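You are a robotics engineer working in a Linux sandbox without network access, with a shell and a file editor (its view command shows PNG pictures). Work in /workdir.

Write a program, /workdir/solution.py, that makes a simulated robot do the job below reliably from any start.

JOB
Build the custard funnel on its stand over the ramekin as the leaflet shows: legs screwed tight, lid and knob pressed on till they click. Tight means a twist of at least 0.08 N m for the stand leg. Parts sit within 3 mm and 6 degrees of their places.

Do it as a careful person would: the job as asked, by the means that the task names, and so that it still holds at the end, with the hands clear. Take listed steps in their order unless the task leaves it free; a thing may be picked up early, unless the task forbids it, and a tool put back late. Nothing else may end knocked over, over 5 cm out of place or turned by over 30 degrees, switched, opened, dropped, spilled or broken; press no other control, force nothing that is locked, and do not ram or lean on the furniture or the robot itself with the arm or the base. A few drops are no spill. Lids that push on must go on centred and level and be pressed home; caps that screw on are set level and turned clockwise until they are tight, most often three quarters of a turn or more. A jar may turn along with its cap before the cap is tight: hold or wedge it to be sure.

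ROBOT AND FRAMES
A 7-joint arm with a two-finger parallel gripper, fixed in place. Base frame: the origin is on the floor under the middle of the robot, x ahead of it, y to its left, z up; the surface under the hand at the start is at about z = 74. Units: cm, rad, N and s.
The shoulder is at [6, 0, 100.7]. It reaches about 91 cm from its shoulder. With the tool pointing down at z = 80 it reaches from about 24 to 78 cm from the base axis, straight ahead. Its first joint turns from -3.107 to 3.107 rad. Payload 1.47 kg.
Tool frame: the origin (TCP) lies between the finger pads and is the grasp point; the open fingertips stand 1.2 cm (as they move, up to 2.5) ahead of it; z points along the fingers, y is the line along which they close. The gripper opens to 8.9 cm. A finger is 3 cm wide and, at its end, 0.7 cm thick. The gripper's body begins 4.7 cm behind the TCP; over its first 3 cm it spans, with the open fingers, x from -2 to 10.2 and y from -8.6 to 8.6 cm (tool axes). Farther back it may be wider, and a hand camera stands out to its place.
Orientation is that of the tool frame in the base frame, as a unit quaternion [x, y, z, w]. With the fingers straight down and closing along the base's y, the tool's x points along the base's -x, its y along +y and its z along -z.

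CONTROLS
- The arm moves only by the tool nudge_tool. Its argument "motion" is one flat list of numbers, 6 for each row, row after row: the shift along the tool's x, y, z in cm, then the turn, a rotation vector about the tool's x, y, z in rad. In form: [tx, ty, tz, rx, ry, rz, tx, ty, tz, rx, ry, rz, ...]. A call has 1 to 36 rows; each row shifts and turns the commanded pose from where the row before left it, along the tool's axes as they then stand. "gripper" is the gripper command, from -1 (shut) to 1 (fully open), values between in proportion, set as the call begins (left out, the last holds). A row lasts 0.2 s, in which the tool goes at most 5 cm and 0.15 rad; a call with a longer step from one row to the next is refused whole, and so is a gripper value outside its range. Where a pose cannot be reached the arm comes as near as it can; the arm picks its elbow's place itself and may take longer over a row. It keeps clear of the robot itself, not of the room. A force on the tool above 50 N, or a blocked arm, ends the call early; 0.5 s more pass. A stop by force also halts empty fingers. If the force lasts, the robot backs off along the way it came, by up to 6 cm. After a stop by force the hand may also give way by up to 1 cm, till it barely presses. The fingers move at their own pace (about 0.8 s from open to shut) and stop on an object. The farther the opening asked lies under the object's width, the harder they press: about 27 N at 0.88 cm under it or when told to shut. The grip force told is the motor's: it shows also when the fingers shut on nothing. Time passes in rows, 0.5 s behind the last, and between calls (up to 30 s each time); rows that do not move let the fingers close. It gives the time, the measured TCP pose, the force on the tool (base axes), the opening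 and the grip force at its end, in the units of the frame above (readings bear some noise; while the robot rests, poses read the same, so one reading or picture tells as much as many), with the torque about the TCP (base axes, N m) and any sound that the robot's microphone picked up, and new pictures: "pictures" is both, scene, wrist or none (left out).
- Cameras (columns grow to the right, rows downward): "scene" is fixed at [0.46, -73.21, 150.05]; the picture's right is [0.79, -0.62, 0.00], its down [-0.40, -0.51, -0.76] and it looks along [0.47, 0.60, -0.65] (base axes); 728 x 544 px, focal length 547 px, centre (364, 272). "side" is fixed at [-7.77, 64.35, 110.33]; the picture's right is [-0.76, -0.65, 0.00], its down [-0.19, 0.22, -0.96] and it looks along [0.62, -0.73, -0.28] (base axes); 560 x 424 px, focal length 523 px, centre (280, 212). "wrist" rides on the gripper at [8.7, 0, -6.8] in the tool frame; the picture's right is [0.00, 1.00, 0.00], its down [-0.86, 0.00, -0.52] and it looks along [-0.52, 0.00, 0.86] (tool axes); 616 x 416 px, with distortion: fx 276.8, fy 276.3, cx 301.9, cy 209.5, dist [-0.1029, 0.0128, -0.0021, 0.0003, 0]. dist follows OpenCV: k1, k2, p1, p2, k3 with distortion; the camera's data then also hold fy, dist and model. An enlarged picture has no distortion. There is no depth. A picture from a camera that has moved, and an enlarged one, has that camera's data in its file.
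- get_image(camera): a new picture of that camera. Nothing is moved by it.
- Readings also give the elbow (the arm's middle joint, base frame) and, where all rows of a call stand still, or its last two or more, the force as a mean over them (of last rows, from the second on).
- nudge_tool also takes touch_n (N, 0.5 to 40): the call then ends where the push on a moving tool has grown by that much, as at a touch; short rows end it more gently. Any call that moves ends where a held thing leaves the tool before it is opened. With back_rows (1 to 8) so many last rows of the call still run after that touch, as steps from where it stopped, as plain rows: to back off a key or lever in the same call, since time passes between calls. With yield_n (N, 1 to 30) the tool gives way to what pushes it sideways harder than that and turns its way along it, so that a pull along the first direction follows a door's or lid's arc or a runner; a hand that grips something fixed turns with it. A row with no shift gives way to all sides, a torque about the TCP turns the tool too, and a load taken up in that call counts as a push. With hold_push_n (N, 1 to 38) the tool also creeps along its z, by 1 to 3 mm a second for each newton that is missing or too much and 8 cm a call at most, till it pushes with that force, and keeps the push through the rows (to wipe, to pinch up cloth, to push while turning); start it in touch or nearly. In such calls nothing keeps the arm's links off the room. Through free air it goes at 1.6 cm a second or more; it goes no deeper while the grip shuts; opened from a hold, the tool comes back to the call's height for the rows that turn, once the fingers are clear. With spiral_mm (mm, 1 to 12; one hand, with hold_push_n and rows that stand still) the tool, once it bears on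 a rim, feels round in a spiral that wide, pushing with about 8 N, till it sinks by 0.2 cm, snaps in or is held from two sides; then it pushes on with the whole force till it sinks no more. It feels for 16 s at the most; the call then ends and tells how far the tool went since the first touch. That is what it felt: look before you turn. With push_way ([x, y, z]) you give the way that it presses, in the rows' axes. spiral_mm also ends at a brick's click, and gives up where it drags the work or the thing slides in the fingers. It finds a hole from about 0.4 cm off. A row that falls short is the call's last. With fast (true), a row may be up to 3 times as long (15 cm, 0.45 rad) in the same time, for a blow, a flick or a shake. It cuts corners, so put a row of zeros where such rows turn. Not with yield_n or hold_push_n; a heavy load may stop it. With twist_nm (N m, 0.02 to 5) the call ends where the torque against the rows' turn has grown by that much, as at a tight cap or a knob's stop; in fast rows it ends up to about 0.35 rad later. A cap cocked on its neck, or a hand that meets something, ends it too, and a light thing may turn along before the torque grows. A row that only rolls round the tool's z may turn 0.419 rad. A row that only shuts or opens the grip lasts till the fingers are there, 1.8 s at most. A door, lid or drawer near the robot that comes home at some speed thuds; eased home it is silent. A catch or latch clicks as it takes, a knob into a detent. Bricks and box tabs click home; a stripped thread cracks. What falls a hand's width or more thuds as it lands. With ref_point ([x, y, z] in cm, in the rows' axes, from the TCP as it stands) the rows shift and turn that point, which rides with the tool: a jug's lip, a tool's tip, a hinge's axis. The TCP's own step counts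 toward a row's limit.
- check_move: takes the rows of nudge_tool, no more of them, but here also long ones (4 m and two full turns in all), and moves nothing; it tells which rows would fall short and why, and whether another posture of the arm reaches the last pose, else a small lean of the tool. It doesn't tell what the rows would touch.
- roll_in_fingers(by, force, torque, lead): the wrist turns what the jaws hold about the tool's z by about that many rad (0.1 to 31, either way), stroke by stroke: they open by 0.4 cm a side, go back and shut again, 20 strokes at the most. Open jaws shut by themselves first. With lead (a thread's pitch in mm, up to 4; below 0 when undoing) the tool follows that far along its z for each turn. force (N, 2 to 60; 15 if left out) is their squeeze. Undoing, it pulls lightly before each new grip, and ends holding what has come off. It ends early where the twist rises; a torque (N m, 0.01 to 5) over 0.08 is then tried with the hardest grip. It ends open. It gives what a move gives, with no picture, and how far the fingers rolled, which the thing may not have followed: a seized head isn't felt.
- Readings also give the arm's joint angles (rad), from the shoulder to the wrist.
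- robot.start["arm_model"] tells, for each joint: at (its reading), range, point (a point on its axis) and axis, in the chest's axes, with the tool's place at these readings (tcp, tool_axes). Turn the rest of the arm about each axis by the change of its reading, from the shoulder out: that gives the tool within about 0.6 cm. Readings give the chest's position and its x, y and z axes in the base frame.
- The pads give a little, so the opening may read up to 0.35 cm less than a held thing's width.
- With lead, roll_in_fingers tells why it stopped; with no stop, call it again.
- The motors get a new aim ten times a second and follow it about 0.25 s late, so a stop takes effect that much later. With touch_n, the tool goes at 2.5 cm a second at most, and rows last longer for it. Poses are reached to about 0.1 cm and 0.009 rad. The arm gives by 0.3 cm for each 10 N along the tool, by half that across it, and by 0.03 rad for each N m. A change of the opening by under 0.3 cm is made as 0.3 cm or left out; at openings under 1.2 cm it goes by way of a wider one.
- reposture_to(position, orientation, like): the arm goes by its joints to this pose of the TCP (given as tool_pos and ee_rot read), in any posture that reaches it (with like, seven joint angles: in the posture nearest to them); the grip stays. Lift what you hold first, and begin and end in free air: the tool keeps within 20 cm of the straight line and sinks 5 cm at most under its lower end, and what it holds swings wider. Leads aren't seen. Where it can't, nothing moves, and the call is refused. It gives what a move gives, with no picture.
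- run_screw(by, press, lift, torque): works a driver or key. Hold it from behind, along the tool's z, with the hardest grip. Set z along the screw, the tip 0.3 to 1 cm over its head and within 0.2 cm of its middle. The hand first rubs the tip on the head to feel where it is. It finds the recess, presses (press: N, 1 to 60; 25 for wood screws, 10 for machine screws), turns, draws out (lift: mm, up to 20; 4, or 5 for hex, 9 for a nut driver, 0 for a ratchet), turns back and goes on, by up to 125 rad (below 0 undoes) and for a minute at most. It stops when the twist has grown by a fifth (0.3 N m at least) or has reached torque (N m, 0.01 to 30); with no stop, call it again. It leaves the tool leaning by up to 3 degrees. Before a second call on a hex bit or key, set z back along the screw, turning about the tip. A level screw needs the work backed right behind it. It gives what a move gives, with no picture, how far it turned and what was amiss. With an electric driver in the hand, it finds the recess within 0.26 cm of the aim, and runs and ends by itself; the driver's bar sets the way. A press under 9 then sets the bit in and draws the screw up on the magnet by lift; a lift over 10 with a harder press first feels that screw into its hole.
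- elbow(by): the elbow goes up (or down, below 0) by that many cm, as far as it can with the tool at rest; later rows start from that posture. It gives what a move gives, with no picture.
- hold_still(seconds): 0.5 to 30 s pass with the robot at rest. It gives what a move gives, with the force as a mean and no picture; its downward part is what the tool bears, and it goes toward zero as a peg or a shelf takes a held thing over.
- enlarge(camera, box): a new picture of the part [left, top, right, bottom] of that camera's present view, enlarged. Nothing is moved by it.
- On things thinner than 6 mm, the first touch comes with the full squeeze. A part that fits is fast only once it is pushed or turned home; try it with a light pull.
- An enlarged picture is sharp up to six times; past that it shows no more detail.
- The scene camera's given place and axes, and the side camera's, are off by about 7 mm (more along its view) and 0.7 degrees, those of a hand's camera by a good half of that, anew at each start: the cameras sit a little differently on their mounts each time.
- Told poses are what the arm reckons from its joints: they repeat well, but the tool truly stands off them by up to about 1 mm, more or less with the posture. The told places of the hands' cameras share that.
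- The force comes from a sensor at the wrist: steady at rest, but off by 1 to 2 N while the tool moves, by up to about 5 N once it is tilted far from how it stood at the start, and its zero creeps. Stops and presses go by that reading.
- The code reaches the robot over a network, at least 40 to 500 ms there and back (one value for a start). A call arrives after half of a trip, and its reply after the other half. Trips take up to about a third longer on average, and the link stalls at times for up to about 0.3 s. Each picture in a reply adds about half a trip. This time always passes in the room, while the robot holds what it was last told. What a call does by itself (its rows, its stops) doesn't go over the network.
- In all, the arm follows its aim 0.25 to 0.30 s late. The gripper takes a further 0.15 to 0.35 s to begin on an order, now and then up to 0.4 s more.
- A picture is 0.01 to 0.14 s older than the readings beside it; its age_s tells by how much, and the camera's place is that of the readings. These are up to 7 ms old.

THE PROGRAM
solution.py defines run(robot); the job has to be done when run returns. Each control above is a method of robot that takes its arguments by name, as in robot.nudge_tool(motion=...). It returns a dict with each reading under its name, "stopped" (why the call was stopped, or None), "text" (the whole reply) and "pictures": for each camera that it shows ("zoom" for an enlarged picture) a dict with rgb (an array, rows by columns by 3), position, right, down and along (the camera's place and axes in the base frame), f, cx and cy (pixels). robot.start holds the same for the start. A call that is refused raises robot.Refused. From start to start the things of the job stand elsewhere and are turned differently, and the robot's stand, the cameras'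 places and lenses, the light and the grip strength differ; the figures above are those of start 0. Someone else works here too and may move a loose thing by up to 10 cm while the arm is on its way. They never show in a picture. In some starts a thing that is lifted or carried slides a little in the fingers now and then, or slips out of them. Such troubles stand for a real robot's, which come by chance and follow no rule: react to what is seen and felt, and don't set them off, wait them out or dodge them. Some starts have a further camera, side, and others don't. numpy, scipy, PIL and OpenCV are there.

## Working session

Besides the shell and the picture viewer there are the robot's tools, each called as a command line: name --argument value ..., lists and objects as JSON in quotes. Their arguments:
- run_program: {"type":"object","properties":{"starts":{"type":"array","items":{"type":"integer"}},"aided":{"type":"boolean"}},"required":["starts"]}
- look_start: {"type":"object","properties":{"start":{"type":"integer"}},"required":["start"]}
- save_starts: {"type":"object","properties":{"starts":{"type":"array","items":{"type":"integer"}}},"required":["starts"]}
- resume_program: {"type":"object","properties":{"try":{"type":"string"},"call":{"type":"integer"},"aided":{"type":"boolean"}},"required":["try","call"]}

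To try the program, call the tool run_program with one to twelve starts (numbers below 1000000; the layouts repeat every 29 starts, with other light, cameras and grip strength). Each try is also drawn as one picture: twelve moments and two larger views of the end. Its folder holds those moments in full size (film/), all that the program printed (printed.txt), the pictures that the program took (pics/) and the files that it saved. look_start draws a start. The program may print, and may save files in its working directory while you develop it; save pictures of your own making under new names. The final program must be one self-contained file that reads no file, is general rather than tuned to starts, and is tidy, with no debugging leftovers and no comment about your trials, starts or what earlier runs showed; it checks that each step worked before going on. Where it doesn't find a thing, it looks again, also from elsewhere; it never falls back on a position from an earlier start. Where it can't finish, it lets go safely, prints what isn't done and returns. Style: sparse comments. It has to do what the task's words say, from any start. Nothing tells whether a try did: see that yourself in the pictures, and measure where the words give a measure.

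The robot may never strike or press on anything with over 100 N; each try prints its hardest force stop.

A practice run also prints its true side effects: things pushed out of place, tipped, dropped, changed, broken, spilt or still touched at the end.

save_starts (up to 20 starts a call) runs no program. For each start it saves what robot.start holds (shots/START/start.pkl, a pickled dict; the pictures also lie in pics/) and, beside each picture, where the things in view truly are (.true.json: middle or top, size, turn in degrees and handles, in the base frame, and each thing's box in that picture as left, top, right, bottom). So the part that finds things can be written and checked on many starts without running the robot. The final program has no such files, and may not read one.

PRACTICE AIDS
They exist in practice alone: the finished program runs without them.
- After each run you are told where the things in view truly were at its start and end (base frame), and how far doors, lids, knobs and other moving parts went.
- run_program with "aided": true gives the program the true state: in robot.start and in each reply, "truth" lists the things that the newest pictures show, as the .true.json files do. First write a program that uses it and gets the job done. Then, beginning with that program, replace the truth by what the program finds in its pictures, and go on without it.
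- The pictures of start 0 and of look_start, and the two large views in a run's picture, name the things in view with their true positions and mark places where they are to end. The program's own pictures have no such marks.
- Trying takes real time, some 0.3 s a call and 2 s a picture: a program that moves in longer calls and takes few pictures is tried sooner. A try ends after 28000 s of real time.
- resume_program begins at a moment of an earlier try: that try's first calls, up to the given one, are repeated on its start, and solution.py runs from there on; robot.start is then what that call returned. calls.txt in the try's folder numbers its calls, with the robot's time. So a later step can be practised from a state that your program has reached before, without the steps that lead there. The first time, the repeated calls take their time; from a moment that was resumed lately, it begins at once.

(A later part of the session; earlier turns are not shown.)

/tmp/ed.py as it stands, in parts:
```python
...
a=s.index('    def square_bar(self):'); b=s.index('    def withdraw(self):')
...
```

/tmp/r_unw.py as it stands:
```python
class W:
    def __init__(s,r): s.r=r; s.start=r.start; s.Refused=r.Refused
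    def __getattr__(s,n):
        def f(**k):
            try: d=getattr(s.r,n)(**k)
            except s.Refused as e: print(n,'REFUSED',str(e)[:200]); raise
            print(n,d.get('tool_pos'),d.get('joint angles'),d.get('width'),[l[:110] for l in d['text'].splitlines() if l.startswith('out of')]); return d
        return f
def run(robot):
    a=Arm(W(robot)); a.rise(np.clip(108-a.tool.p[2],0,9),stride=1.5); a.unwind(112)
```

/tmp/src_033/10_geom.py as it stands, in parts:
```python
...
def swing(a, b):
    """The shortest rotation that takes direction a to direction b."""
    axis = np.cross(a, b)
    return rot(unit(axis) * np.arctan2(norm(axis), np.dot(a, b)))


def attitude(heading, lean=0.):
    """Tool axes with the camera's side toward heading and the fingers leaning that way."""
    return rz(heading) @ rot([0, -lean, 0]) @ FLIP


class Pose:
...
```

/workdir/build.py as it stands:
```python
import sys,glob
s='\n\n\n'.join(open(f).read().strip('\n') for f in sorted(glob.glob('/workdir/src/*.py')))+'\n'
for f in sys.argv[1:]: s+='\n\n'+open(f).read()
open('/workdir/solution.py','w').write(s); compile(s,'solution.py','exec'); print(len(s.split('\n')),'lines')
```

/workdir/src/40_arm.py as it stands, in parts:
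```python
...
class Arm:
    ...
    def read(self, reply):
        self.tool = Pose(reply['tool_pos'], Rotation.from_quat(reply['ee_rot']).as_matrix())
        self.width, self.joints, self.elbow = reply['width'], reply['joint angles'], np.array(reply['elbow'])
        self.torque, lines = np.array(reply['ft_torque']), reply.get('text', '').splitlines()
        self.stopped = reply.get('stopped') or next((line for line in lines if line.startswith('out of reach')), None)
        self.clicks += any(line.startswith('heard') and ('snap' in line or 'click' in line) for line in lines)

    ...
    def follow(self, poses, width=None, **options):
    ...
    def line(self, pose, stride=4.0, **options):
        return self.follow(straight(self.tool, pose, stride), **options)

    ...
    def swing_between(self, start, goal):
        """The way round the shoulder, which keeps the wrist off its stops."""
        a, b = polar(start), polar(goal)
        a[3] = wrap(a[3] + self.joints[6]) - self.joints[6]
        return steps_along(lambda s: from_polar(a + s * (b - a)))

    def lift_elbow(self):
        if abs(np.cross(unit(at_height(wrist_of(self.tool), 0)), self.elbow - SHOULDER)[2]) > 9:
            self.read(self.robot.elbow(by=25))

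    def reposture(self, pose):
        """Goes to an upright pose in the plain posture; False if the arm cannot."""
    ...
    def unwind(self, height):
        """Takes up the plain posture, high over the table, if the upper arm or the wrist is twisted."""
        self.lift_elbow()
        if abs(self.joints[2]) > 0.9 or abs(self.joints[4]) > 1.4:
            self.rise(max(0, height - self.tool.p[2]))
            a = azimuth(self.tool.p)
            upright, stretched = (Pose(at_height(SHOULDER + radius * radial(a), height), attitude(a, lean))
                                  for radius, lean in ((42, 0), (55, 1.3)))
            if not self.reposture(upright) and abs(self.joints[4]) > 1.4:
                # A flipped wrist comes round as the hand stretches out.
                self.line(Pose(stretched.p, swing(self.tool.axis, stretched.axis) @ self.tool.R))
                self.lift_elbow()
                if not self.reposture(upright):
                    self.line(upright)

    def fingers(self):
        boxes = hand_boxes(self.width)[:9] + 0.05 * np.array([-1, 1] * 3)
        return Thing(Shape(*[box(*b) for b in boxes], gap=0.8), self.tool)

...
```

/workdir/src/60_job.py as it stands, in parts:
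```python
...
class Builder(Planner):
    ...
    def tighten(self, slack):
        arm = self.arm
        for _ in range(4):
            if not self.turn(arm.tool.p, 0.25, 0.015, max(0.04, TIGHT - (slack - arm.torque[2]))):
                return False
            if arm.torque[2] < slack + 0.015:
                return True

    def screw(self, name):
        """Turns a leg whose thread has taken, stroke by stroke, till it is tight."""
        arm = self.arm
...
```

```bash
cd /workdir && python3 - <<'E'
s=open('src/40_arm.py').read()
i=s.index('            if not self.reposture(upright) and'); j=s.index('    def fingers(self):')
s=s[:i]+'''            for _ in range(4):
                if self.reposture(upright) or abs(self.joints[4]) < 1.4:
                    return
                # A flipped wrist comes round as the hand stretches out.
                self.line(Pose(stretched.p, swing(self.tool.axis, stretched.axis) @ self.tool.R))
                self.lift_elbow()

'''+s[j:]
open('src/40_arm.py','w').write(s)
open('/tmp/r_unw.py','a').write('''    g=Pose([50.8,24,104],attitude(0.5)); a.follow(a.swing_between(a.tool,g))
''')
E
python3 build.py /tmp/r_unw.py
```

```text
1738 lines
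```

resume_program --try "033_start227" --call 442

```text
start 227: the program ran to its end; ended at 1040 s after 10 calls; force stops 0; side effects: funnel knob is still touched; picture: runs/039_start227/film.png
truly, at the start (base frame, cm): stand foot middle [47.9, 26.5, 75.1], turned 117.0 degrees; orange ramekin middle [25.1, 31.7, 77.3], turned -21.0 degrees; stand ring middle [23.3, 52.7, 76.3], turned -47.0 degrees; steel funnel middle [38.6, 46.0, 80.8], turned -47.0 degrees; plunger middle [70.2, 24.3, 82.4], turned -45.0 degrees; strainer disc middle [59.3, 12.9, 76.6], turned 143.0 degrees; coil spring middle [56.8, -3.5, 74.6], turned -48.0 degrees; spring collar middle [79.4, 15.1, 76.1], turned -45.0 degrees; finger bar middle [72.0, 10.5, 76.2], turned -45.0 degrees; stand leg middle [30.1, 66.0, 82.7], turned -47.0 degrees; stand leg middle [34.2, 61.6, 82.7], turned -47.0 degrees; stand leg middle [38.4, 57.2, 82.7], turned -47.0 degrees; funnel lid middle [67.5, -8.0, 76.1], turned 73.0 degrees; plunger knob middle [88.8, -4.3, 75.2], turned 67.0 degrees
truly, at the end (base frame, cm): stand foot middle [47.6, 26.4, 75.1], turned 117.0 degrees; orange ramekin middle [47.6, 26.5, 77.6], turned -51.0 degrees; stand ring middle [47.7, 27.4, 89.8], turned -3.0 degrees; steel funnel middle [47.5, 26.5, 86.6], turned -73.0 degrees; plunger middle [47.5, 26.5, 88.6], turned -26.0 degrees; finger bar middle [47.5, 26.6, 94.4], turned 117.0 degrees; stand leg middle [53.2, 22.8, 83.1], turned 81.0 degrees; stand leg middle [41.8, 23.4, 83.1], turned 87.0 degrees; stand leg middle [48.0, 33.0, 83.1], turned 100.0 degrees; funnel lid middle [47.5, 26.5, 92.7], turned 101.0 degrees; plunger knob middle [50.0, 23.5, 101.9], turned -167.0 degrees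; funnel leaflet middle [76.6, 42.8, 87.3], turned -46.0 degrees; funnel valve board middle [69.9, 8.3, 75.6], turned -45.0 degrees; funnel stand board middle [29.6, 49.7, 76.7], turned -47.0 degrees
get_image None None None []
nudge_tool [50.66, 22.45, 105.79] [-2.587, -0.731, 2.889, 0.735, -2.967, -1.646, 3.065] 2.61 ['out of reach, approached as far as the arm can: row 3 (row 3: joint 6, 7 at its end (1 is at the shoulder); sh']
nudge_tool [50.57, 22.5, 106.11] [-2.585, -0.735, 2.882, 0.717, -2.962, -1.658, 3.065] 2.61 ['out of reach, approached as far as the arm can: row 1 (row 1: joint 6, 7 at its end (1 is at the shoulder); sh']
reposture_to REFUSED it found no way there; nothing moved
nudge_tool [53.37, 23.66, 109.77] [-1.937, -0.01, 2.377, 1.717, -3.081, -0.614, 3.081] 2.61 ['out of reach, approached as far as the arm can: row 8 (row 8: joint 5, 7 at its end (1 is at the shoulder); sh']
reposture_to REFUSED it found no way there; nothing moved
nudge_tool [55.12, 24.78, 111.98] [-0.99, -0.492, 1.094, 2.459, -0.778, -0.721, 0.993] 2.61 []
elbow [55.06, 24.84, 111.93] [-0.386, -0.243, 0.707, 2.541, -0.363, -0.578, 0.422] 2.61 ['out of reach, approached as far as the arm can: row 1']
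reposture_to [43.47, 19.0, 111.97] [0.442, -0.18, 0.024, 1.796, 0.005, 1.529, -0.005] 2.61 []
nudge_tool [50.86, 24.02, 104.07] [0.45, 0.098, 0.045, 1.712, -0.009, 1.328, 0.002] 2.61 []
```

```bash
cd /workdir && python3 build.py && diff /tmp/solution_033.py solution.py; grep -n "open(\|truth\|pickle\|log(" solution.py; awk 'length>130' solution.py | wc -l
```

```text
1725 lines
844a845,854
>     def reposture(self, pose):
>         """Goes to an upright pose in the plain posture; False if the arm cannot."""
>         try:
>             self.read(self.robot.reposture_to(position=pose.p.tolist(),
>                                               orientation=Rotation.from_matrix(pose.R).as_quat().tolist(),
>                                               like=[float(azimuth(pose.p)), -0.1, 0, 1.8, 0, 1.4, 0]))
>         except self.robot.Refused:
>             return False
>         return True
> 
846c856
<         """Takes up the plain posture, high over the table, if the upper arm is twisted."""
---
>         """Takes up the plain posture, high over the table, if the upper arm or the wrist is twisted."""
848c858,859
<         if abs(self.joints[2]) > 0.9 and self.rise(max(0, height - self.tool.p[2])):
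---
>         if abs(self.joints[2]) > 0.9 or abs(self.joints[4]) > 1.4:
>             self.rise(max(0, height - self.tool.p[2]))
850,853c861,868
<             with suppress(self.robot.Refused):
<                 self.read(self.robot.reposture_to(position=at_height(SHOULDER + 42 * radial(a), height).tolist(),
<                                                   orientation=Rotation.from_matrix(attitude(a)).as_quat().tolist(),
<                                                   like=[float(a), -0.1, 0, 1.8, 0, 1.4, 0]))
---
>             upright, stretched = (Pose(at_height(SHOULDER + radius * radial(a), height), attitude(a, lean))
>                                   for radius, lean in ((42, 0), (55, 1.3)))
>             for _ in range(4):
>                 if self.reposture(upright) or abs(self.joints[4]) < 1.4:
>                     return
>                 # A flipped wrist comes round as the hand stretches out.
>                 self.line(Pose(stretched.p, swing(self.tool.axis, stretched.axis) @ self.tool.R))
>                 self.lift_elbow()
1636c1651
<         return at_height(self.stand['lid'].middle - self.stand['ring'].middle, 0)
---
>         return at_height(self.stand['lid'].middle - self.foot.middle, 0)
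1671c1686
<         """Sets the bar across the way to a leg, and the funnel in the middle of its ring."""
---
>         """Sets the bar across the way to a leg, and the funnel over the middle of the foot."""
1676a1692,1694
>             rating, foot = settle(self.foot, shots, [0.1, 0.1, 0, 0, 0, 0], 0.2, self.covers(self.foot))
>             if rating > SURE:
>                 self.stand['foot'] = foot
526:        image = cv2.GaussianBlur(np.log(self.rgb + np.float32(15)), (0, 0), 1.0)
545:        warm, yellow, cool = np.log(r / g), np.log(g / b), np.log(b / r)
0
```

run_program --starts '[400,401,402,403,404,405,406,407,408,409,410,411]'

```text
start 400: the program ran to its end; ended at 982 s after 449 calls; force stops 0; side effects: none; picture: runs/040_start400/film.png
truly, at the start (base frame, cm): stand foot middle [42.1, 30.2, 75.1], turned 121.0 degrees; orange ramekin middle [17.6, 34.2, 77.3], turned 145.0 degrees; stand ring middle [16.1, 51.4, 76.3], turned -45.0 degrees; steel funnel middle [31.5, 45.3, 80.8], turned -45.0 degrees; plunger middle [62.0, 25.3, 82.4], turned -42.0 degrees; strainer disc middle [46.2, 3.9, 76.6], turned 137.0 degrees; coil spring middle [76.9, 6.9, 76.5], turned 132.0 degrees; spring collar middle [71.6, 16.6, 76.1], turned -42.0 degrees; finger bar middle [64.4, 11.6, 76.2], turned -42.0 degrees; stand leg middle [22.5, 64.9, 82.7], turned -45.0 degrees; stand leg middle [26.7, 60.7, 82.7], turned -45.0 degrees; stand leg middle [31.0, 56.4, 82.7], turned -45.0 degrees; funnel lid middle [67.4, -3.4, 76.1], turned -169.0 degrees; plunger knob middle [58.5, 4.9, 76.4], turned 173.0 degrees; funnel leaflet middle [59.7, 54.9, 87.3], turned -42.0 degrees; funnel stand board middle [22.5, 48.6, 76.7], turned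 -45.0 degrees
truly, at the end (base frame, cm): stand foot middle [42.0, 30.2, 75.1], turned 121.0 degrees; orange ramekin middle [41.9, 30.1, 77.6], turned 99.0 degrees; stand ring middle [42.8, 29.7, 89.8], turned -119.0 degrees; steel funnel middle [42.0, 30.1, 86.6], turned -49.0 degrees; plunger middle [42.0, 30.2, 88.6], turned -28.0 degrees; strainer disc middle [42.0, 30.1, 90.0], turned -179.0 degrees; coil spring middle [42.0, 30.1, 89.6], turned -179.0 degrees; spring collar middle [42.0, 30.2, 91.6], turned -24.0 degrees; finger bar middle [42.0, 30.1, 94.4], turned 120.0 degrees; stand leg middle [47.7, 27.0, 83.1], turned 34.0 degrees; stand leg middle [36.3, 26.7, 83.1], turned 81.0 degrees; stand leg middle [41.8, 36.8, 83.1], turned 106.0 degrees; funnel lid middle [42.0, 30.1, 92.7], turned -121.0 degrees; plunger knob middle [42.0, 30.2, 96.4], turned -153.0 degrees; funnel valve board middle [62.4, 9.4, 75.6], turned -42.0 degrees; funnel leaflet middle [59.7, 54.9, 87.3], turned -42.0 degrees
The funnel is built.

start 401: the program ran to its end; ended at 1058 s after 507 calls; force stops 0; side effects: none; picture: runs/040_start401/film.png
truly, at the start (base frame, cm): stand foot middle [47.9, 26.5, 75.1], turned 117.0 degrees; orange ramekin middle [25.1, 31.7, 77.3], turned -21.0 degrees; stand ring middle [23.3, 52.7, 76.3], turned -47.0 degrees; steel funnel middle [38.6, 46.0, 80.8], turned -47.0 degrees; plunger middle [70.2, 24.3, 82.4], turned -45.0 degrees; strainer disc middle [59.3, 12.9, 76.6], turned 143.0 degrees; coil spring middle [56.8, -3.5, 74.6], turned -48.0 degrees; spring collar middle [79.4, 15.1, 76.1], turned -45.0 degrees; finger bar middle [72.0, 10.5, 76.2], turned -45.0 degrees; stand leg middle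 [30.1, 66.0, 82.7], turned -47.0 degrees; stand leg middle [34.2, 61.6, 82.7], turned -47.0 degrees; stand leg middle [38.4, 57.2, 82.7], turned -47.0 degrees; funnel lid middle [67.5, -8.0, 76.1], turned 73.0 degrees; plunger knob middle [88.8, -4.3, 75.2], turned 67.0 degrees; funnel stand board middle [29.6, 49.7, 76.7], turned -47.0 degrees
truly, at the end (base frame, cm): stand foot middle [47.8, 26.5, 75.1], turned 117.0 degrees; orange ramekin middle [47.9, 26.4, 77.6], turned -66.0 degrees; stand ring middle [48.7, 25.9, 89.8], turned -123.0 degrees; steel funnel middle [47.9, 26.5, 86.6], turned -74.0 degrees; plunger middle [47.8, 26.5, 88.6], turned -29.0 degrees; strainer disc middle [47.9, 26.5, 90.0], turned 153.0 degrees; coil spring middle [47.8, 26.5, 89.6], turned -142.0 degrees; spring collar middle [47.8, 26.5, 91.6], turned -63.0 degrees; finger bar middle [47.9, 26.5, 94.4], turned 118.0 degrees; stand leg middle [53.4, 22.9, 83.1], turned 77.0 degrees; stand leg middle [42.0, 23.5, 83.1], turned 70.0 degrees; stand leg middle [48.2, 33.1, 83.1], turned 100.0 degrees; funnel lid middle [47.9, 26.5, 92.7], turned 119.0 degrees; plunger knob middle [47.8, 26.5, 96.4], turned -166.0 degrees; funnel stand board middle [29.6, 49.7, 76.7], turned -47.0 degrees
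knob: it needs another grip
The funnel is built.

start 402: the program ran to its end; ended at 1106 s after 453 calls; force stops 0; side effects: none; picture: runs/040_start402/film.png
truly, at the start (base frame, cm): stand foot middle [34.3, -14.8, 75.1], turned 179.0 degrees; orange ramekin middle [28.4, 5.0, 77.3], turned 3.0 degrees; stand ring middle [36.3, 18.7, 76.3], turned -86.0 degrees; steel funnel middle [43.8, 3.9, 80.8], turned -86.0 degrees; plunger middle [50.3, -31.3, 82.4], turned -89.0 degrees; strainer disc middle [36.9, -31.5, 76.6], turned -133.0 degrees; coil spring middle [58.9, -49.7, 75.6], turned 75.0 degrees; spring collar middle [50.6, -44.3, 76.1], turned -89.0 degrees; finger bar middle [42.0, -42.5, 76.2], turned -89.0 degrees; stand leg middle [50.1, 24.6, 82.7], turned -86.0 degrees; stand leg middle [50.4, 18.6, 82.7], turned -86.0 degrees; stand leg middle [50.8, 12.6, 82.7], turned -86.0 degrees; funnel lid middle [29.3, -57.0, 76.1], turned 154.0 degrees; plunger knob middle [40.7, -50.6, 76.4], turned -116.0 degrees; funnel valve board middle [39.0, -42.6, 75.6], turned -89.0 degrees; funnel leaflet middle [73.6, -11.9, 87.3], turned -82.0 degrees
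truly, at the end (base frame, cm): stand foot middle [34.1, -14.6, 75.1], turned 179.0 degrees; orange ramekin middle [34.0, -14.6, 77.6], turned -38.0 degrees; stand ring middle [34.1, -15.5, 89.8], turned 179.0 degrees; steel funnel middle [34.1, -14.6, 86.6], turned -129.0 degrees; plunger middle [34.1, -14.7, 88.6], turned -85.0 degrees; strainer disc middle [34.1, -14.6, 90.0], turned -99.0 degrees; coil spring middle [34.0, -14.6, 89.6], turned 79.0 degrees; spring collar middle [34.0, -14.7, 91.6], turned -91.0 degrees; finger bar middle [34.1, -14.6, 94.4], turned -61.0 degrees; stand leg middle [33.9, -21.2, 83.1], turned 16.0 degrees; stand leg middle [28.4, -11.2, 83.1], turned 16.0 degrees; stand leg middle [39.9, -11.4, 83.1], turned 33.0 degrees; funnel lid middle [34.1, -14.6, 92.7], turned -150.0 degrees; plunger knob middle [34.0, -14.7, 96.4], turned -96.0 degrees; funnel stand board middle [39.3, 12.4, 76.7], turned -86.0 degrees
The funnel is built.

start 403: the program ran to its end; ended at 981 s after 462 calls; force stops 0; side effects: none; picture: runs/040_start403/film.png
truly, at the start (base frame, cm): stand foot middle [45.9, -18.9, 75.1], turned -24.0 degrees; orange ramekin middle [35.4, 0.2, 77.3], turned 2.0 degrees; stand ring middle [43.3, 16.5, 76.3], turned -89.0 degrees; steel funnel middle [50.1, 1.3, 80.8], turned -89.0 degrees; plunger middle [56.8, -37.5, 82.4], turned -90.0 degrees; strainer disc middle [37.6, -39.5, 76.6], turned 129.0 degrees; coil spring middle [45.4, -49.6, 76.5], turned 14.0 degrees; spring collar middle [56.8, -50.5, 76.1], turned -90.0 degrees; finger bar middle [48.3, -48.5, 76.2], turned -90.0 degrees; stand leg middle [57.2, 21.8, 82.7], turned -89.0 degrees; stand leg middle [57.3, 15.8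, 82.7], turned -89.0 degrees; stand leg middle [57.4, 9.8, 82.7], turned -89.0 degrees; funnel lid middle [30.2, -53.5, 76.1], turned -1.0 degrees; plunger knob middle [65.1, -50.5, 75.5], turned -58.0 degrees; funnel valve board middle [45.3, -48.5, 75.6], turned -90.0 degrees
truly, at the end (base frame, cm): stand foot middle [45.9, -19.0, 75.1], turned -25.0 degrees; orange ramekin middle [45.9, -19.0, 77.6], turned -19.0 degrees; stand ring middle [46.5, -19.8, 89.8], turned -145.0 degrees; steel funnel middle [45.8, -19.1, 86.6], turned -72.0 degrees; plunger middle [45.8, -19.0, 88.6], turned -95.0 degrees; strainer disc middle [45.8, -19.1, 90.0], turned 175.0 degrees; coil spring middle [45.7, -19.0, 89.6], turned 17.0 degrees; spring collar middle [45.7, -19.0, 91.6], turned -41.0 degrees; finger bar middle [45.8, -19.0, 94.4], turned -87.0 degrees; stand leg middle [49.6, -24.4, 83.1], turned 28.0 degrees; stand leg middle [39.3, -19.6, 83.1], turned 33.0 degrees; stand leg middle [48.6, -13.0, 83.1], turned 24.0 degrees; funnel lid middle [45.8, -19.1, 92.7], turned 46.0 degrees; plunger knob middle [45.8, -19.0, 96.4], turned -11.0 degrees; funnel stand board middle [45.9, 10.1, 76.7], turned -89.0 degrees; funnel leaflet middle [78.5, -18.9, 87.3], turned -95.0 degrees
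funnel: it did not come up
The funnel is built.

start 404: the program ran to its end; ended at 949 s after 440 calls; force stops 0; side effects: none; picture: runs/040_start404/film.png
truly, at the start (base frame, cm): stand foot middle [48.3, 34.7, 75.1], turned -64.0 degrees; orange ramekin middle [26.0, 35.7, 77.3], turned -128.0 degrees; stand ring middle [19.7, 53.5, 76.3], turned -45.0 degrees; steel funnel middle [35.2, 47.3, 80.8], turned -45.0 degrees; plunger middle [67.4, 26.5, 82.4], turned -47.0 degrees; strainer disc middle [46.3, 10.8, 76.6], turned -64.0 degrees; coil spring middle [75.0, 7.7, 76.5], turned 78.0 degrees; spring collar middle [76.3, 17.0, 76.1], turned -47.0 degrees; finger bar middle [68.7, 12.7, 76.2], turned -47.0 degrees; stand leg middle [26.1, 67.0, 82.7], turned -45.0 degrees; stand leg middle [30.4, 62.7, 82.7], turned -45.0 degrees; stand leg middle [34.6, 58.5, 82.7], turned -45.0 degrees; funnel lid middle [87.7, 15.2, 75.8], turned 94.0 degrees; plunger knob middle [78.8, 27.1, 75.5], turned -97.0 degrees; funnel stand board middle [26.1, 50.7, 76.7], turned -45.0 degrees; funnel leaflet middle [62.5, 56.1, 87.3], turned -44.0 degrees
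truly, at the end (base frame, cm): stand foot middle [48.2, 34.6, 75.1], turned -65.0 degrees; orange ramekin middle [48.1, 34.6, 77.6], turned -98.0 degrees; stand ring middle [49.1, 35.0, 89.8], turned -65.0 degrees; steel funnel middle [48.3, 34.6, 86.6], turned -20.0 degrees; plunger middle [48.2, 34.6, 88.6], turned -21.0 degrees; strainer disc middle [48.3, 34.6, 90.0], turned -40.0 degrees; coil spring middle [48.2, 34.7, 89.6], turned 107.0 degrees; spring collar middle [48.3, 34.6, 91.6], turned -30.0 degrees; finger bar middle [48.2, 34.6, 94.4], turned 114.0 degrees; stand leg middle [47.7, 28.0, 83.1], turned 87.0 degrees; stand leg middle [42.8, 38.3, 83.1], turned 94.0 degrees; stand leg middle [54.2, 37.4, 83.1], turned 90.0 degrees; funnel lid middle [48.3, 34.6, 92.7], turned 137.0 degrees; plunger knob middle [48.2, 34.6, 96.4], turned -98.0 degrees; funnel leaflet middle [62.5, 56.1, 87.3], turned -44.0 degrees; funnel valve board middle [66.5, 10.7, 75.6], turned -47.0 degrees
The funnel is built.

start 405: the program ran to its end; ended at 993 s after 457 calls; force stops 0; side effects: none; picture: runs/040_start405/film.png
truly, at the start (base frame, cm): stand foot middle [43.7, -16.2, 75.1], turned -79.0 degrees; orange ramekin middle [30.4, 2.5, 77.3], turned -39.0 degrees; stand ring middle [37.9, 19.2, 76.3], turned -93.0 degrees; steel funnel middle [43.7, 3.6, 80.8], turned -93.0 degrees; plunger middle [51.4, -32.4, 82.4], turned -91.0 degrees; strainer disc middle [33.6, -32.7, 76.6], turned -56.0 degrees; coil spring middle [39.4, -54.8, 76.5], turned -1.0 degrees; spring collar middle [51.2, -45.4, 76.1], turned -91.0 degrees; finger bar middle [42.8, -43.3, 76.2], turned -91.0 degrees; stand leg middle [52.2, 23.5, 82.7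], turned -93.0 degrees; stand leg middle [51.9, 17.5, 82.7], turned -93.0 degrees; stand leg middle [51.6, 11.5, 82.7], turned -93.0 degrees; funnel lid middle [26.0, -50.2, 76.1], turned -14.0 degrees; plunger knob middle [54.0, -58.0, 76.4], turned -67.0 degrees; funnel valve board middle [39.8, -43.3, 75.6], turned -91.0 degrees
truly, at the end (base frame, cm): stand foot middle [43.7, -16.2, 75.1], turned -80.0 degrees; orange ramekin middle [43.6, -16.2, 77.6], turned -101.0 degrees; stand ring middle [43.4, -17.1, 89.8], turned 160.0 degrees; steel funnel middle [43.7, -16.2, 86.6], turned -149.0 degrees; plunger middle [43.7, -16.1, 88.6], turned -78.0 degrees; strainer disc middle [43.7, -16.1, 90.0], turned -44.0 degrees; coil spring middle [43.6, -16.1, 89.6], turned 57.0 degrees; spring collar middle [43.7, -16.1, 91.6], turned -76.0 degrees; finger bar middle [43.7, -16.1, 94.4], turned -78.0 degrees; stand leg middle [41.4, -22.4, 83.1], turned 17.0 degrees; stand leg middle [39.4, -11.1, 83.1], turned 49.0 degrees; stand leg middle [50.2, -15.0, 83.1], turned 35.0 degrees; funnel lid middle [43.7, -16.2, 92.7], turned 18.0 degrees; plunger knob middle [43.7, -16.1, 96.4], turned -60.0 degrees; funnel valve board middle [39.8, -43.3, 75.6], turned -91.0 degrees; funnel leaflet middle [70.6, -27.2, 87.3], turned -99.0 degrees
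The funnel is built.

start 406: the program ran to its end; ended at 1038 s after 478 calls; force stops 0; side effects: none; picture: runs/040_start406/film.png
truly, at the start (base frame, cm): stand foot middle [47.8, -10.4, 75.1], turned -81.0 degrees; orange ramekin middle [36.6, 9.4, 77.3], turned 161.0 degrees; stand ring middle [42.3, 26.3, 76.3], turned -87.0 degrees; steel funnel middle [49.6, 11.3, 80.8], turned -87.0 degrees; plunger middle [56.8, -27.5, 82.4], turned -90.0 degrees; strainer disc middle [30.6, -27.1, 76.6], turned 51.0 degrees; coil spring middle [51.9, -48.8, 76.5], turned 110.0 degrees; spring collar middle [56.8, -40.5, 76.1], turned -90.0 degrees; finger bar middle [48.3, -38.5, 76.2], turned -90.0 degrees; stand leg middle [56.1, 31.9, 82.7], turned -87.0 degrees; stand leg middle [56.4, 25.9, 82.7], turned -87.0 degrees; stand leg middle [56.7, 19.9, 82.7], turned -87.0 degrees; funnel lid middle [44.3, -53.8, 76.1], turned 7.0 degrees; plunger knob middle [41.1, -35.0, 76.4], turned -78.0 degrees; funnel valve board middle [45.3, -38.5, 75.6], turned -90.0 degrees
truly, at the end (base frame, cm): stand foot middle [47.6, -10.4, 75.1], turned -81.0 degrees; orange ramekin middle [47.7, -10.4, 77.6], turned 100.0 degrees; stand ring middle [47.3, -11.3, 89.8], turned 158.0 degrees; steel funnel middle [47.7, -10.5, 86.6], turned -130.0 degrees; plunger middle [47.6, -10.4, 88.6], turned -85.0 degrees; strainer disc middle [47.7, -10.4, 90.0], turned 58.0 degrees; coil spring middle [47.7, -10.4, 89.6], turned 138.0 degrees; spring collar middle [47.7, -10.5, 91.6], turned -87.0 degrees; finger bar middle [47.7, -10.5, 94.4], turned -82.0 degrees; stand leg middle [45.2, -16.6, 83.1], turned 20.0 degrees; stand leg middle [43.5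, -5.3, 83.1], turned 40.0 degrees; stand leg middle [54.1, -9.4, 83.1], turned 39.0 degrees; funnel lid middle [47.7, -10.5, 92.7], turned 38.0 degrees; plunger knob middle [47.6, -10.4, 96.4], turned -32.0 degrees; funnel valve board middle [45.3, -38.5, 75.6], turned -90.0 degrees; funnel leaflet middle [76.5, -15.4, 87.3], turned -97.0 degrees
ramekin: it is no longer where it was
ramekin: it did not come up
The funnel is built.

start 407: the program ran to its end; ended at 958 s after 447 calls; force stops 0; side effects: none; picture: runs/040_start407/film.png
truly, at the start (base frame, cm): stand foot middle [37.4, 38.5, 75.1], turned 10.0 degrees; orange ramekin middle [16.9, 46.0, 77.3], turned -45.0 degrees; stand ring middle [11.2, 62.2, 76.3], turned -45.0 degrees; steel funnel middle [26.7, 56.0, 80.8], turned -45.0 degrees; plunger middle [59.6, 34.9, 82.4], turned -45.0 degrees; strainer disc middle [53.7, 29.3, 76.6], turned 165.0 degrees; coil spring middle [73.2, 12.9, 76.5], turned 96.0 degrees; spring collar middle [68.8, 25.7, 76.1], turned -45.0 degrees; finger bar middle [61.4, 21.1, 76.2], turned -45.0 degrees; stand leg middle [17.6, 75.7, 82.7], turned -45.0 degrees; stand leg middle [21.9, 71.4, 82.7], turned -45.0 degrees; stand leg middle [26.1, 67.2, 82.7], turned -45.0 degrees; funnel lid middle [62.8, 3.8, 76.1], turned 149.0 degrees; plunger knob middle [67.9, 32.7, 76.4], turned -2.0 degrees; funnel valve board middle [59.3, 18.9, 75.6], turned -45.0 degrees
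truly, at the end (base frame, cm): stand foot middle [37.3, 38.5, 75.1], turned 10.0 degrees; orange ramekin middle [37.3, 38.4, 77.6], turned -68.0 degrees; stand ring middle [38.2, 38.2, 89.8], turned -110.0 degrees; steel funnel middle [37.4, 38.5, 86.6], turned -57.0 degrees; plunger middle [37.5, 38.5, 88.6], turned -13.0 degrees; strainer disc middle [37.4, 38.5, 90.0], turned -167.0 degrees; coil spring middle [37.5, 38.5, 89.6], turned 111.0 degrees; spring collar middle [37.4, 38.5, 91.6], turned -19.0 degrees; finger bar middle [37.5, 38.6, 94.4], turned 130.0 degrees; stand leg middle [43.5, 36.2, 83.1], turned 43.0 degrees; stand leg middle [32.3, 34.3, 83.1], turned 48.0 degrees; stand leg middle [36.2, 45.0, 83.1], turned 109.0 degrees; funnel lid middle [37.4, 38.5, 92.7], turned -175.0 degrees; plunger knob middle [37.5, 38.5, 96.4], turned 11.0 degrees; funnel valve board middle [59.3, 18.9, 75.6], turned -45.0 degrees
The funnel is built.

start 408: the program ran to its end; ended at 1154 s after 458 calls; force stops 0; side effects: none; picture: runs/040_start408/film.png
truly, at the start (base frame, cm): stand foot middle [54.0, -2.4, 75.1], turned -98.0 degrees; orange ramekin middle [40.9, 14.8, 77.3], turned -87.0 degrees; stand ring middle [47.4, 30.7, 76.3], turned -87.0 degrees; steel funnel middle [54.9, 15.8, 80.8], turned -87.0 degrees; plunger middle [60.2, -21.5, 82.4], turned -84.0 degrees; strainer disc middle [42.9, -23.3, 76.6], turned 80.0 degrees; coil spring middle [51.4, -47.8, 76.5], turned 178.0 degrees; spring collar middle [61.5, -34.4, 76.1], turned -84.0 degrees; finger bar middle [52.9, -33.3, 76.2], turned -84.0 degrees; stand leg middle [61.1, 36.5, 82.7], turned -87.0 degrees; stand leg middle [61.5, 30.5, 82.7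], turned -87.0 degrees; stand leg middle [61.9, 24.5, 82.7], turned -87.0 degrees; funnel lid middle [37.2, -45.1, 76.1], turned -21.0 degrees; plunger knob middle [64.8, -38.2, 76.4], turned -163.0 degrees; funnel stand board middle [50.4, 24.3, 76.7], turned -87.0 degrees
truly, at the end (base frame, cm): stand foot middle [54.0, -2.4, 75.1], turned -98.0 degrees; orange ramekin middle [54.0, -2.4, 77.6], turned -66.0 degrees; stand ring middle [55.0, -2.5, 89.8], turned -98.0 degrees; steel funnel middle [54.2, -2.4, 86.6], turned -116.0 degrees; plunger middle [54.2, -2.4, 88.7], turned -63.0 degrees; strainer disc middle [54.1, -2.4, 90.0], turned 130.0 degrees; coil spring middle [54.3, -2.5, 89.6], turned -115.0 degrees; spring collar middle [54.2, -2.4, 91.6], turned -19.0 degrees; finger bar middle [54.3, -2.4, 94.4], turned 82.0 degrees; stand leg middle [60.6, -3.3, 83.1], turned 54.0 degrees; stand leg middle [50.0, -7.6, 83.1], turned 36.0 degrees; stand leg middle [51.5, 3.7, 83.1], turned 36.0 degrees; funnel lid middle [54.2, -2.4, 92.7], turned 31.0 degrees; plunger knob middle [54.2, -2.4, 96.4], turned -143.0 degrees; funnel leaflet middle [82.6, -9.7, 87.3], turned -86.0 degrees; funnel valve board middle [49.9, -33.6, 75.6], turned -84.0 degrees
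The funnel is built.

start 409: the program ran to its end; ended at 1083 s after 476 calls; force stops 0; side effects: none; picture: runs/040_start409/film.png
truly, at the start (base frame, cm): stand foot middle [39.6, -4.5, 75.1], turned -90.0 degrees; orange ramekin middle [32.7, 12.5, 77.3], turned 161.0 degrees; stand ring middle [43.1, 28.1, 76.3], turned -89.0 degrees; steel funnel middle [50.0, 13.0, 80.8], turned -89.0 degrees; plunger middle [57.1, -20.9, 82.4], turned -92.0 degrees; strainer disc middle [32.8, -25.3, 76.6], turned -163.0 degrees; coil spring middle [62.5, -42.6, 74.6], turned -92.0 degrees; spring collar middle [56.6, -33.9, 76.1], turned -92.0 degrees; finger bar middle [48.2, -31.5, 76.2], turned -92.0 degrees; stand leg middle [57.1, 33.5, 82.7], turned -89.0 degrees; stand leg middle [57.2, 27.5, 82.7], turned -89.0 degrees; stand leg middle [57.3, 21.5, 82.7], turned -89.0 degrees; funnel lid middle [51.3, -42.9, 76.1], turned 175.0 degrees; plunger knob middle [64.7, -40.1, 75.5], turned -178.0 degrees; funnel valve board middle [45.2, -31.4, 75.6], turned -92.0 degrees; funnel leaflet middle [74.9, 1.1, 87.3], turned -87.0 degrees
truly, at the end (base frame, cm): stand foot middle [39.4, -4.4, 75.1], turned -90.0 degrees; orange ramekin middle [39.5, -4.3, 77.6], turned 112.0 degrees; stand ring middle [40.4, -4.3, 89.8], turned -90.0 degrees; steel funnel middle [39.5, -4.4, 86.6], turned -115.0 degrees; plunger middle [39.5, -4.4, 88.6], turned -70.0 degrees; strainer disc middle [39.5, -4.4, 90.0], turned -123.0 degrees; coil spring middle [39.5, -4.4, 89.6], turned -46.0 degrees; spring collar middle [39.5, -4.4, 91.6], turned -73.0 degrees; finger bar middle [39.6, -4.4, 94.4], turned -91.0 degrees; stand leg middle [36.1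, -10.1, 83.1], turned -13.0 degrees; stand leg middle [36.2, 1.4, 83.1], turned 46.0 degrees; stand leg middle [46.0, -4.4, 83.1], turned 52.0 degrees; funnel lid middle [39.5, -4.4, 92.7], turned -142.0 degrees; plunger knob middle [39.5, -4.4, 96.4], turned -128.0 degrees; funnel valve board middle [45.2, -31.4, 75.6], turned -92.0 degrees
spring: the fingers met something
The funnel is built.

start 410: the program ran to its end; ended at 1054 s after 451 calls; force stops 0; side effects: none; picture: runs/040_start410/film.png
truly, at the start (base frame, cm): stand foot middle [34.5, -18.5, 75.1], turned -170.0 degrees; orange ramekin middle [29.0, -0.1, 77.3], turned -91.0 degrees; stand ring middle [36.8, 15.2, 76.3], turned -91.0 degrees; steel funnel middle [43.0, -0.2, 80.8], turned -91.0 degrees; plunger middle [51.3, -37.9, 82.4], turned -90.0 degrees; strainer disc middle [40.9, -36.9, 76.6], turned 40.0 degrees; coil spring middle [38.5, -59.0, 76.5], turned 28.0 degrees; spring collar middle [51.3, -50.9, 76.1], turned -90.0 degrees; finger bar middle [42.8, -48.8, 76.2], turned -90.0 degrees; stand leg middle [50.9, 19.9, 82.7], turned -91.0 degrees; stand leg middle [50.8, 13.9, 82.7], turned -91.0 degrees; stand leg middle [50.6, 7.9, 82.7], turned -91.0 degrees; funnel lid middle [30.3, -58.0, 76.1], turned -105.0 degrees; plunger knob middle [27.9, -47.6, 76.4], turned -59.0 degrees; funnel stand board middle [39.2, 8.7, 76.7], turned -91.0 degrees; funnel leaflet middle [70.8, -30.8, 87.3], turned -91.0 degrees
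truly, at the end (base frame, cm): stand foot middle [34.4, -18.5, 75.1], turned -169.0 degrees; orange ramekin middle [34.3, -18.5, 77.6], turned -120.0 degrees; stand ring middle [34.6, -19.5, 89.8], turned -169.0 degrees; steel funnel middle [34.6, -18.5, 86.6], turned -118.0 degrees; plunger middle [34.5, -18.5, 88.6], turned -76.0 degrees; strainer disc middle [34.6, -18.5, 90.0], turned 80.0 degrees; coil spring middle [34.5, -18.4, 89.6], turned 80.0 degrees; spring collar middle [34.5, -18.5, 91.6], turned -53.0 degrees; finger bar middle [34.4, -18.4, 94.4], turned -109.0 degrees; stand leg middle [35.7, -25.0, 83.1], turned 7.0 degrees; stand leg middle [28.1, -16.4, 83.1], turned 5.0 degrees; stand leg middle [39.3, -14.1, 83.1], turned 28.0 degrees; funnel lid middle [34.6, -18.5, 92.7], turned -62.0 degrees; plunger knob middle [34.5, -18.4, 96.4], turned -22.0 degrees; funnel stand board middle [39.2, 8.7, 76.7], turned -91.0 degrees
The funnel is built.

start 411: the program ran to its end; ended at 1059 s after 476 calls; force stops 0; side effects: none; picture: runs/040_start411/film.png
truly, at the start (base frame, cm): stand foot middle [39.3, -4.3, 75.1], turned -108.0 degrees; orange ramekin middle [25.2, 14.2, 77.3], turned 56.0 degrees; stand ring middle [37.8, 30.0, 76.3], turned -90.0 degrees; steel funnel middle [44.3, 14.7, 80.8], turned -90.0 degrees; plunger middle [51.4, -22.6, 82.4], turned -86.0 degrees; strainer disc middle [27.8, -25.1, 76.6], turned -28.0 degrees; coil spring middle [39.6, -30.5, 76.5], turned -86.0 degrees; spring collar middle [52.2, -35.6, 76.1], turned -86.0 degrees; finger bar middle [43.6, -34.1, 76.2], turned -86.0 degrees; stand leg middle [51.8, 35.0, 82.7], turned -90.0 degrees; stand leg middle [51.8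, 29.0, 82.7], turned -90.0 degrees; stand leg middle [51.8, 23.0, 82.7], turned -90.0 degrees; funnel lid middle [41.5, -45.3, 76.1], turned -86.0 degrees; plunger knob middle [55.6, -30.7, 76.4], turned -99.0 degrees; funnel stand board middle [40.3, 23.5, 76.7], turned -90.0 degrees
truly, at the end (base frame, cm): stand foot middle [39.2, -4.2, 75.1], turned -109.0 degrees; orange ramekin middle [39.1, -4.2, 77.6], turned 19.0 degrees; stand ring middle [40.1, -4.4, 89.8], turned -109.0 degrees; steel funnel middle [39.2, -4.2, 86.6], turned -101.0 degrees; plunger middle [39.1, -4.2, 88.6], turned -81.0 degrees; strainer disc middle [39.2, -4.2, 90.0], turned 27.0 degrees; coil spring middle [39.1, -4.1, 89.6], turned -78.0 degrees; spring collar middle [39.1, -4.1, 91.6], turned -70.0 degrees; finger bar middle [39.1, -4.1, 94.4], turned 70.0 degrees; stand leg middle [45.4, -6.3, 83.1], turned -16.0 degrees; stand leg middle [34.2, -8.5, 83.1], turned -22.0 degrees; stand leg middle [37.9, 2.3, 83.1], turned 62.0 degrees; funnel lid middle [39.2, -4.2, 92.7], turned -24.0 degrees; plunger knob middle [39.1, -4.2, 96.4], turned -58.0 degrees; funnel stand board middle [40.3, 23.5, 76.7], turned -90.0 degrees
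bar: the way was cut short: stopped in row 19: the held thing left the tool; the commanded pose is now the measured one
The funnel is built.
```

```bash
cd /workdir && ls && wc -l solution.py && md5sum solution.py && cat build.py
```

```text
build.py
dev
pics
runs
shots
solution.py
solution_033.bak
src
start0
summ.py
1724 solution.py
d48a33a169f95f921bf14013714e0ec3  solution.py
import sys,glob
s='\n\n\n'.join(open(f).read().strip('\n') for f in sorted(glob.glob('/workdir/src/*.py')))+'\n'
for f in sys.argv[1:]: s+='\n\n'+open(f).read()
open('/workdir/solution.py','w').write(s); compile(s,'solution.py','exec'); print(len(s.split('\n')),'lines')
```

```bash
cd /workdir && ls -d */ | head -80; find . -maxdepth 2 -name "*040*" | head -20
```

```text
dev/
pics/
runs/
shots/
src/
start0/
./runs/040_start400
./runs/040_start403
./runs/040_start406
./runs/040_start402
./runs/040_start409
./runs/040_start407
./runs/040_start401
./runs/040_start405
./runs/040_start411
./runs/040_start410
./runs/040_start404
./runs/040_start408
```

```bash
cd /workdir && ls runs/040_start408; cat runs/040_start408/printed.txt; wc -l src/*.py; cat summ.py
```

```text
calls.txt
film
film.png
pics
printed.txt
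solution.py
The funnel is built.
  103 src/10_geom.py
  211 src/20_solids.py
  133 src/25_parts.py
  214 src/30_vision.py
   61 src/35_search.py
  167 src/40_arm.py
  193 src/50_bench.py
  122 src/55_find.py
  155 src/58_plan.py
  361 src/60_job.py
 1720 total
import pickle, json, glob
for s in range(20):
    d=pickle.load(open(f'shots/{s}/start.pkl','rb'))
    th={}
    for c in d['pictures']:
        for t in json.load(open(f'shots/{s}/pics/000_{c}.true.json'))['things']:
            th[(t['name'],tuple(t['centre']))]=t
    print('START',s,d['tool_pos'],d['ee_rot'],list(d['pictures']),d['chest position'], d['pictures']['scene']['position'])
    print('   '+'; '.join(f"{t['name'].split()[-1]} {t['centre']} y{t['yaw']:.0f}"+(f" T{t['tilt']}" if t['tilt'] else '') for k,t in sorted(th.items())))
```

```bash
cd /workdir; grep -n "^def \|^class \|    def " solution.py
```

```text
20:def rot(v):
24:def rotvec(R):
28:def rz(a):
32:def wrap(a, period=2 * PI):
36:def norm(v):
40:def unit(v):
44:def radial(a):
48:def bearing(v):
52:def azimuth(p):
56:def at_height(p, z):
60:def swing(a, b):
66:def attitude(heading, lean=0.):
71:class Pose:
72:    def __init__(self, p=(0, 0, 0), R=np.eye(3)):
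75:    def __call__(self, points):
78:    def __matmul__(self, other):
82:    def inv(self):
86:    def axis(self):
90:    def tilt(self):
94:    def yaw(self):
97:    def shifted(self, d):
100:    def turned(self, R, about):
106:class Prism:
109:    def __init__(self, corners, z0, z1, colour='steel'):
115:    def span(self, P, way, margin=0.):
123:    def hides(self, P, eye):
128:    def line(p, d, gap):
132:    def edges(self, eye, gap):
142:    def faces(self, gap):
153:def box(x0, x1, y0, y1, z0, z1, colour='steel'):
157:class Lathe:
161:    def __init__(self, profile, colour='steel', at=(0, 0, 0)):
174:    def hides(self, P, eye):
187:    def circle(r, gap):
190:    def edges(self, eye, gap):
207:    def faces(self, gap):
217:def cylinder(r, z0, z1, colour='steel'):
221:class Coil:
225:    def __init__(self, radius, wire, height, turns):
228:    def hides(self, P, eye):
231:    def curve(self, gap):
237:    def edges(self, eye, gap):
242:    def faces(self, gap):
247:class Shape:
250:    def __init__(self, *solids, gap=0.4):
254:    def clouds(self):
260:    def cloud(self):
264:    def middle(self):
268:    def size(self):
272:    def radius(self):
276:class Thing:
279:    def __init__(self, shape, pose):
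283:    def cloud(self):
287:    def middle(self):
290:    def moved(self, motion):
293:    def hides(self, P, eye):
298:    def outline(self, eye, gap):
305:    def skin(self, eye, gap):
405:def kind_of(name):
409:def is_fallen_rod(kind, pose):
413:def stance(shape, level, tilt=0., yaw=0.):
419:def stances(kind, levels, step, fallen=False):
422:    def turns(span, lever):
432:def fingertip(width):
437:def hand_boxes(width):
455:def sample(image, uv, how=cv2.INTER_LINEAR):
460:class Shot:
463:    def __init__(self, picture, fix=Pose(), covers=()):
474:    def project(self, P, camera=None):
485:    def shows(self, uv, margin=3):
488:    def scale(self, p):
492:    def across(self, P, T):
496:    def clear(self, P, covers=()):
504:    def outline(self, things, covers=()):
514:    def free_of(self, things):
524:    def edges(self):
538:    def colours(self):
542:        def over(x, level, width):
557:    def edge_along(self, uv, n, offsets):
563:    def edges_near(self, radius):
574:    def pixels(self, P):
578:def rate(things, shots, covers=()):
590:def fit(things, shots, spread, reach, frame=None, covers=(), mount=None):
599:    def state(x):
625:def settle(thing, shots, spread, reach, covers=(), frame=None):
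631:def best_of(found):
635:def best_slide(thing, shots, covers):
643:def tint(thing, shots, covers):
653:def best_turn(thing, shots):
662:def thinned(count, *arrays):
667:def grid(radius, step):
672:def match(thing, views, shifts, step):
692:def has_colour(thing, views, radius):
699:def scan(shape, poses, shots, centre, radius, step, known=(), allowed=None):
725:class Trouble(Exception):
729:def polar(pose):
736:def from_polar(q):
740:def lean_of(pose):
744:def wrist_of(pose):
750:def strain(pose, margin=0.):
758:def reachable(pose):
762:def within_reach(pose):
769:def steps_along(curve, stride=4.0):
778:def straight(a, b, stride=4.0):
783:def gap_to(boxes, tool, cloud):
789:class Arm:
790:    def __init__(self, robot):
796:    def read(self, reply):
803:    def rows(self, rows, **options):
808:    def follow(self, poses, width=None, **options):
822:    def line(self, pose, stride=4.0, **options):
825:    def rise(self, by, **options):
828:    def grip(self, width):
831:    def spin(self, by):
835:    def swing_between(self, start, goal):
841:    def lift_elbow(self):
845:    def reposture(self, pose):
855:    def unwind(self, height):
870:    def fingers(self):
874:    def shoot(self, things=(), margin=0.5):
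892:class Bench:
893:    def __init__(self, robot):
900:    def foot(self):
903:    def parts(self, but=None):
906:    def obstacles(self, but=None):
909:    def covers(self, thing):
914:    def shoot(self, things=(), margin=0.5):
920:    def boxes(self, width=None):
926:    def hang(self, tool):
932:    def is_clear(self, poses, margin, things=None):
937:    def travel(self, goal, width=None):
954:    def viewpoints(self, thing, R, margin=2., slant=0.38):
964:    def look_at(self, things, R, margin=2., slant=0.38):
971:    def sweep(self, middle, offsets=(-0.62, -0.2, 0.2, 0.62), radius=47):
979:    def on_table(self, P):
986:    def levels(self, name):
990:    def candidates(self, name, shots, centre, radius, fallen=False):
1001:    def spot_foot(self):
1013:    def calibrate(self):
1034:    def find_leaflet(self, shots):
1041:    def find_trays(self, shots):
1060:    def survey(self):
1085:class Finder(Bench):
1086:    def facing(self, thing, turn=0.):
1094:    def look_around(self, p):
1103:    def examine(self, name, guess, turn=0.):
1129:    def likeliest(self, count, name, shots, centre, radius):
1135:    def guesses(self, name):
1152:    def locate(self, name):
1169:    def anchor(self):
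1173:    def shift_stand(self, motion):
1176:    def track_stand(self, shots, reach=0.3):
1187:    def find_stand(self, shots):
1201:    def search_stand(self):
1214:def corners_of(boxes):
1218:def tidy(kind, pose):
1225:def grip_frames(kind, pose):
1237:def slant_cost(lean):
1241:class Planner(Finder):
1242:    def over_ground(self, P):
1248:    def stand_cloud(self):
1251:    def seat(self, name, spin=0.):
1260:    def spins(self, kind):
1266:    def placings(self, name, grip, held):
1295:    def approaches(self, kind, pose):
1303:    def reach_for(self, pose, grip, lean, spot):
1317:    def choose_hold(self, name, thing):
1348:    def parking(self, name, rest):
1370:class Builder(Planner):
1371:    def __init__(self, robot):
1377:    def left(self):
1380:    def holds(self):
1383:    def fetch(self, name):
1409:    def check_grip(self):
1428:    def tool_at(self, name, spin, height):
1436:    def line_up(self, name, attempt):
1462:    def lower(self, name, placing):
1482:    def let_go(self, name):
1486:    def set_down(self, name, pose):
1492:    def deliver(self, name, attempt):
1507:    def turn(self, about, by, step, twist):
1514:    def start_thread(self, stroke):
1521:    def tighten(self, slack):
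1529:    def screw(self, name):
1557:    def press(self, name):
1570:    def inspect(self, name):
1602:    def back_off(self, name):
1614:    def mount(self, name):
1647:    def lid_offset(self, shots):
1653:    def bar_turn(self, shots):
1659:    def take_hold(self, name, tool):
1667:    def square_bar(self, turn):
1675:    def centre_funnel(self):
1685:    def trim(self):
1706:    def withdraw(self):
1714:def run(robot):
```

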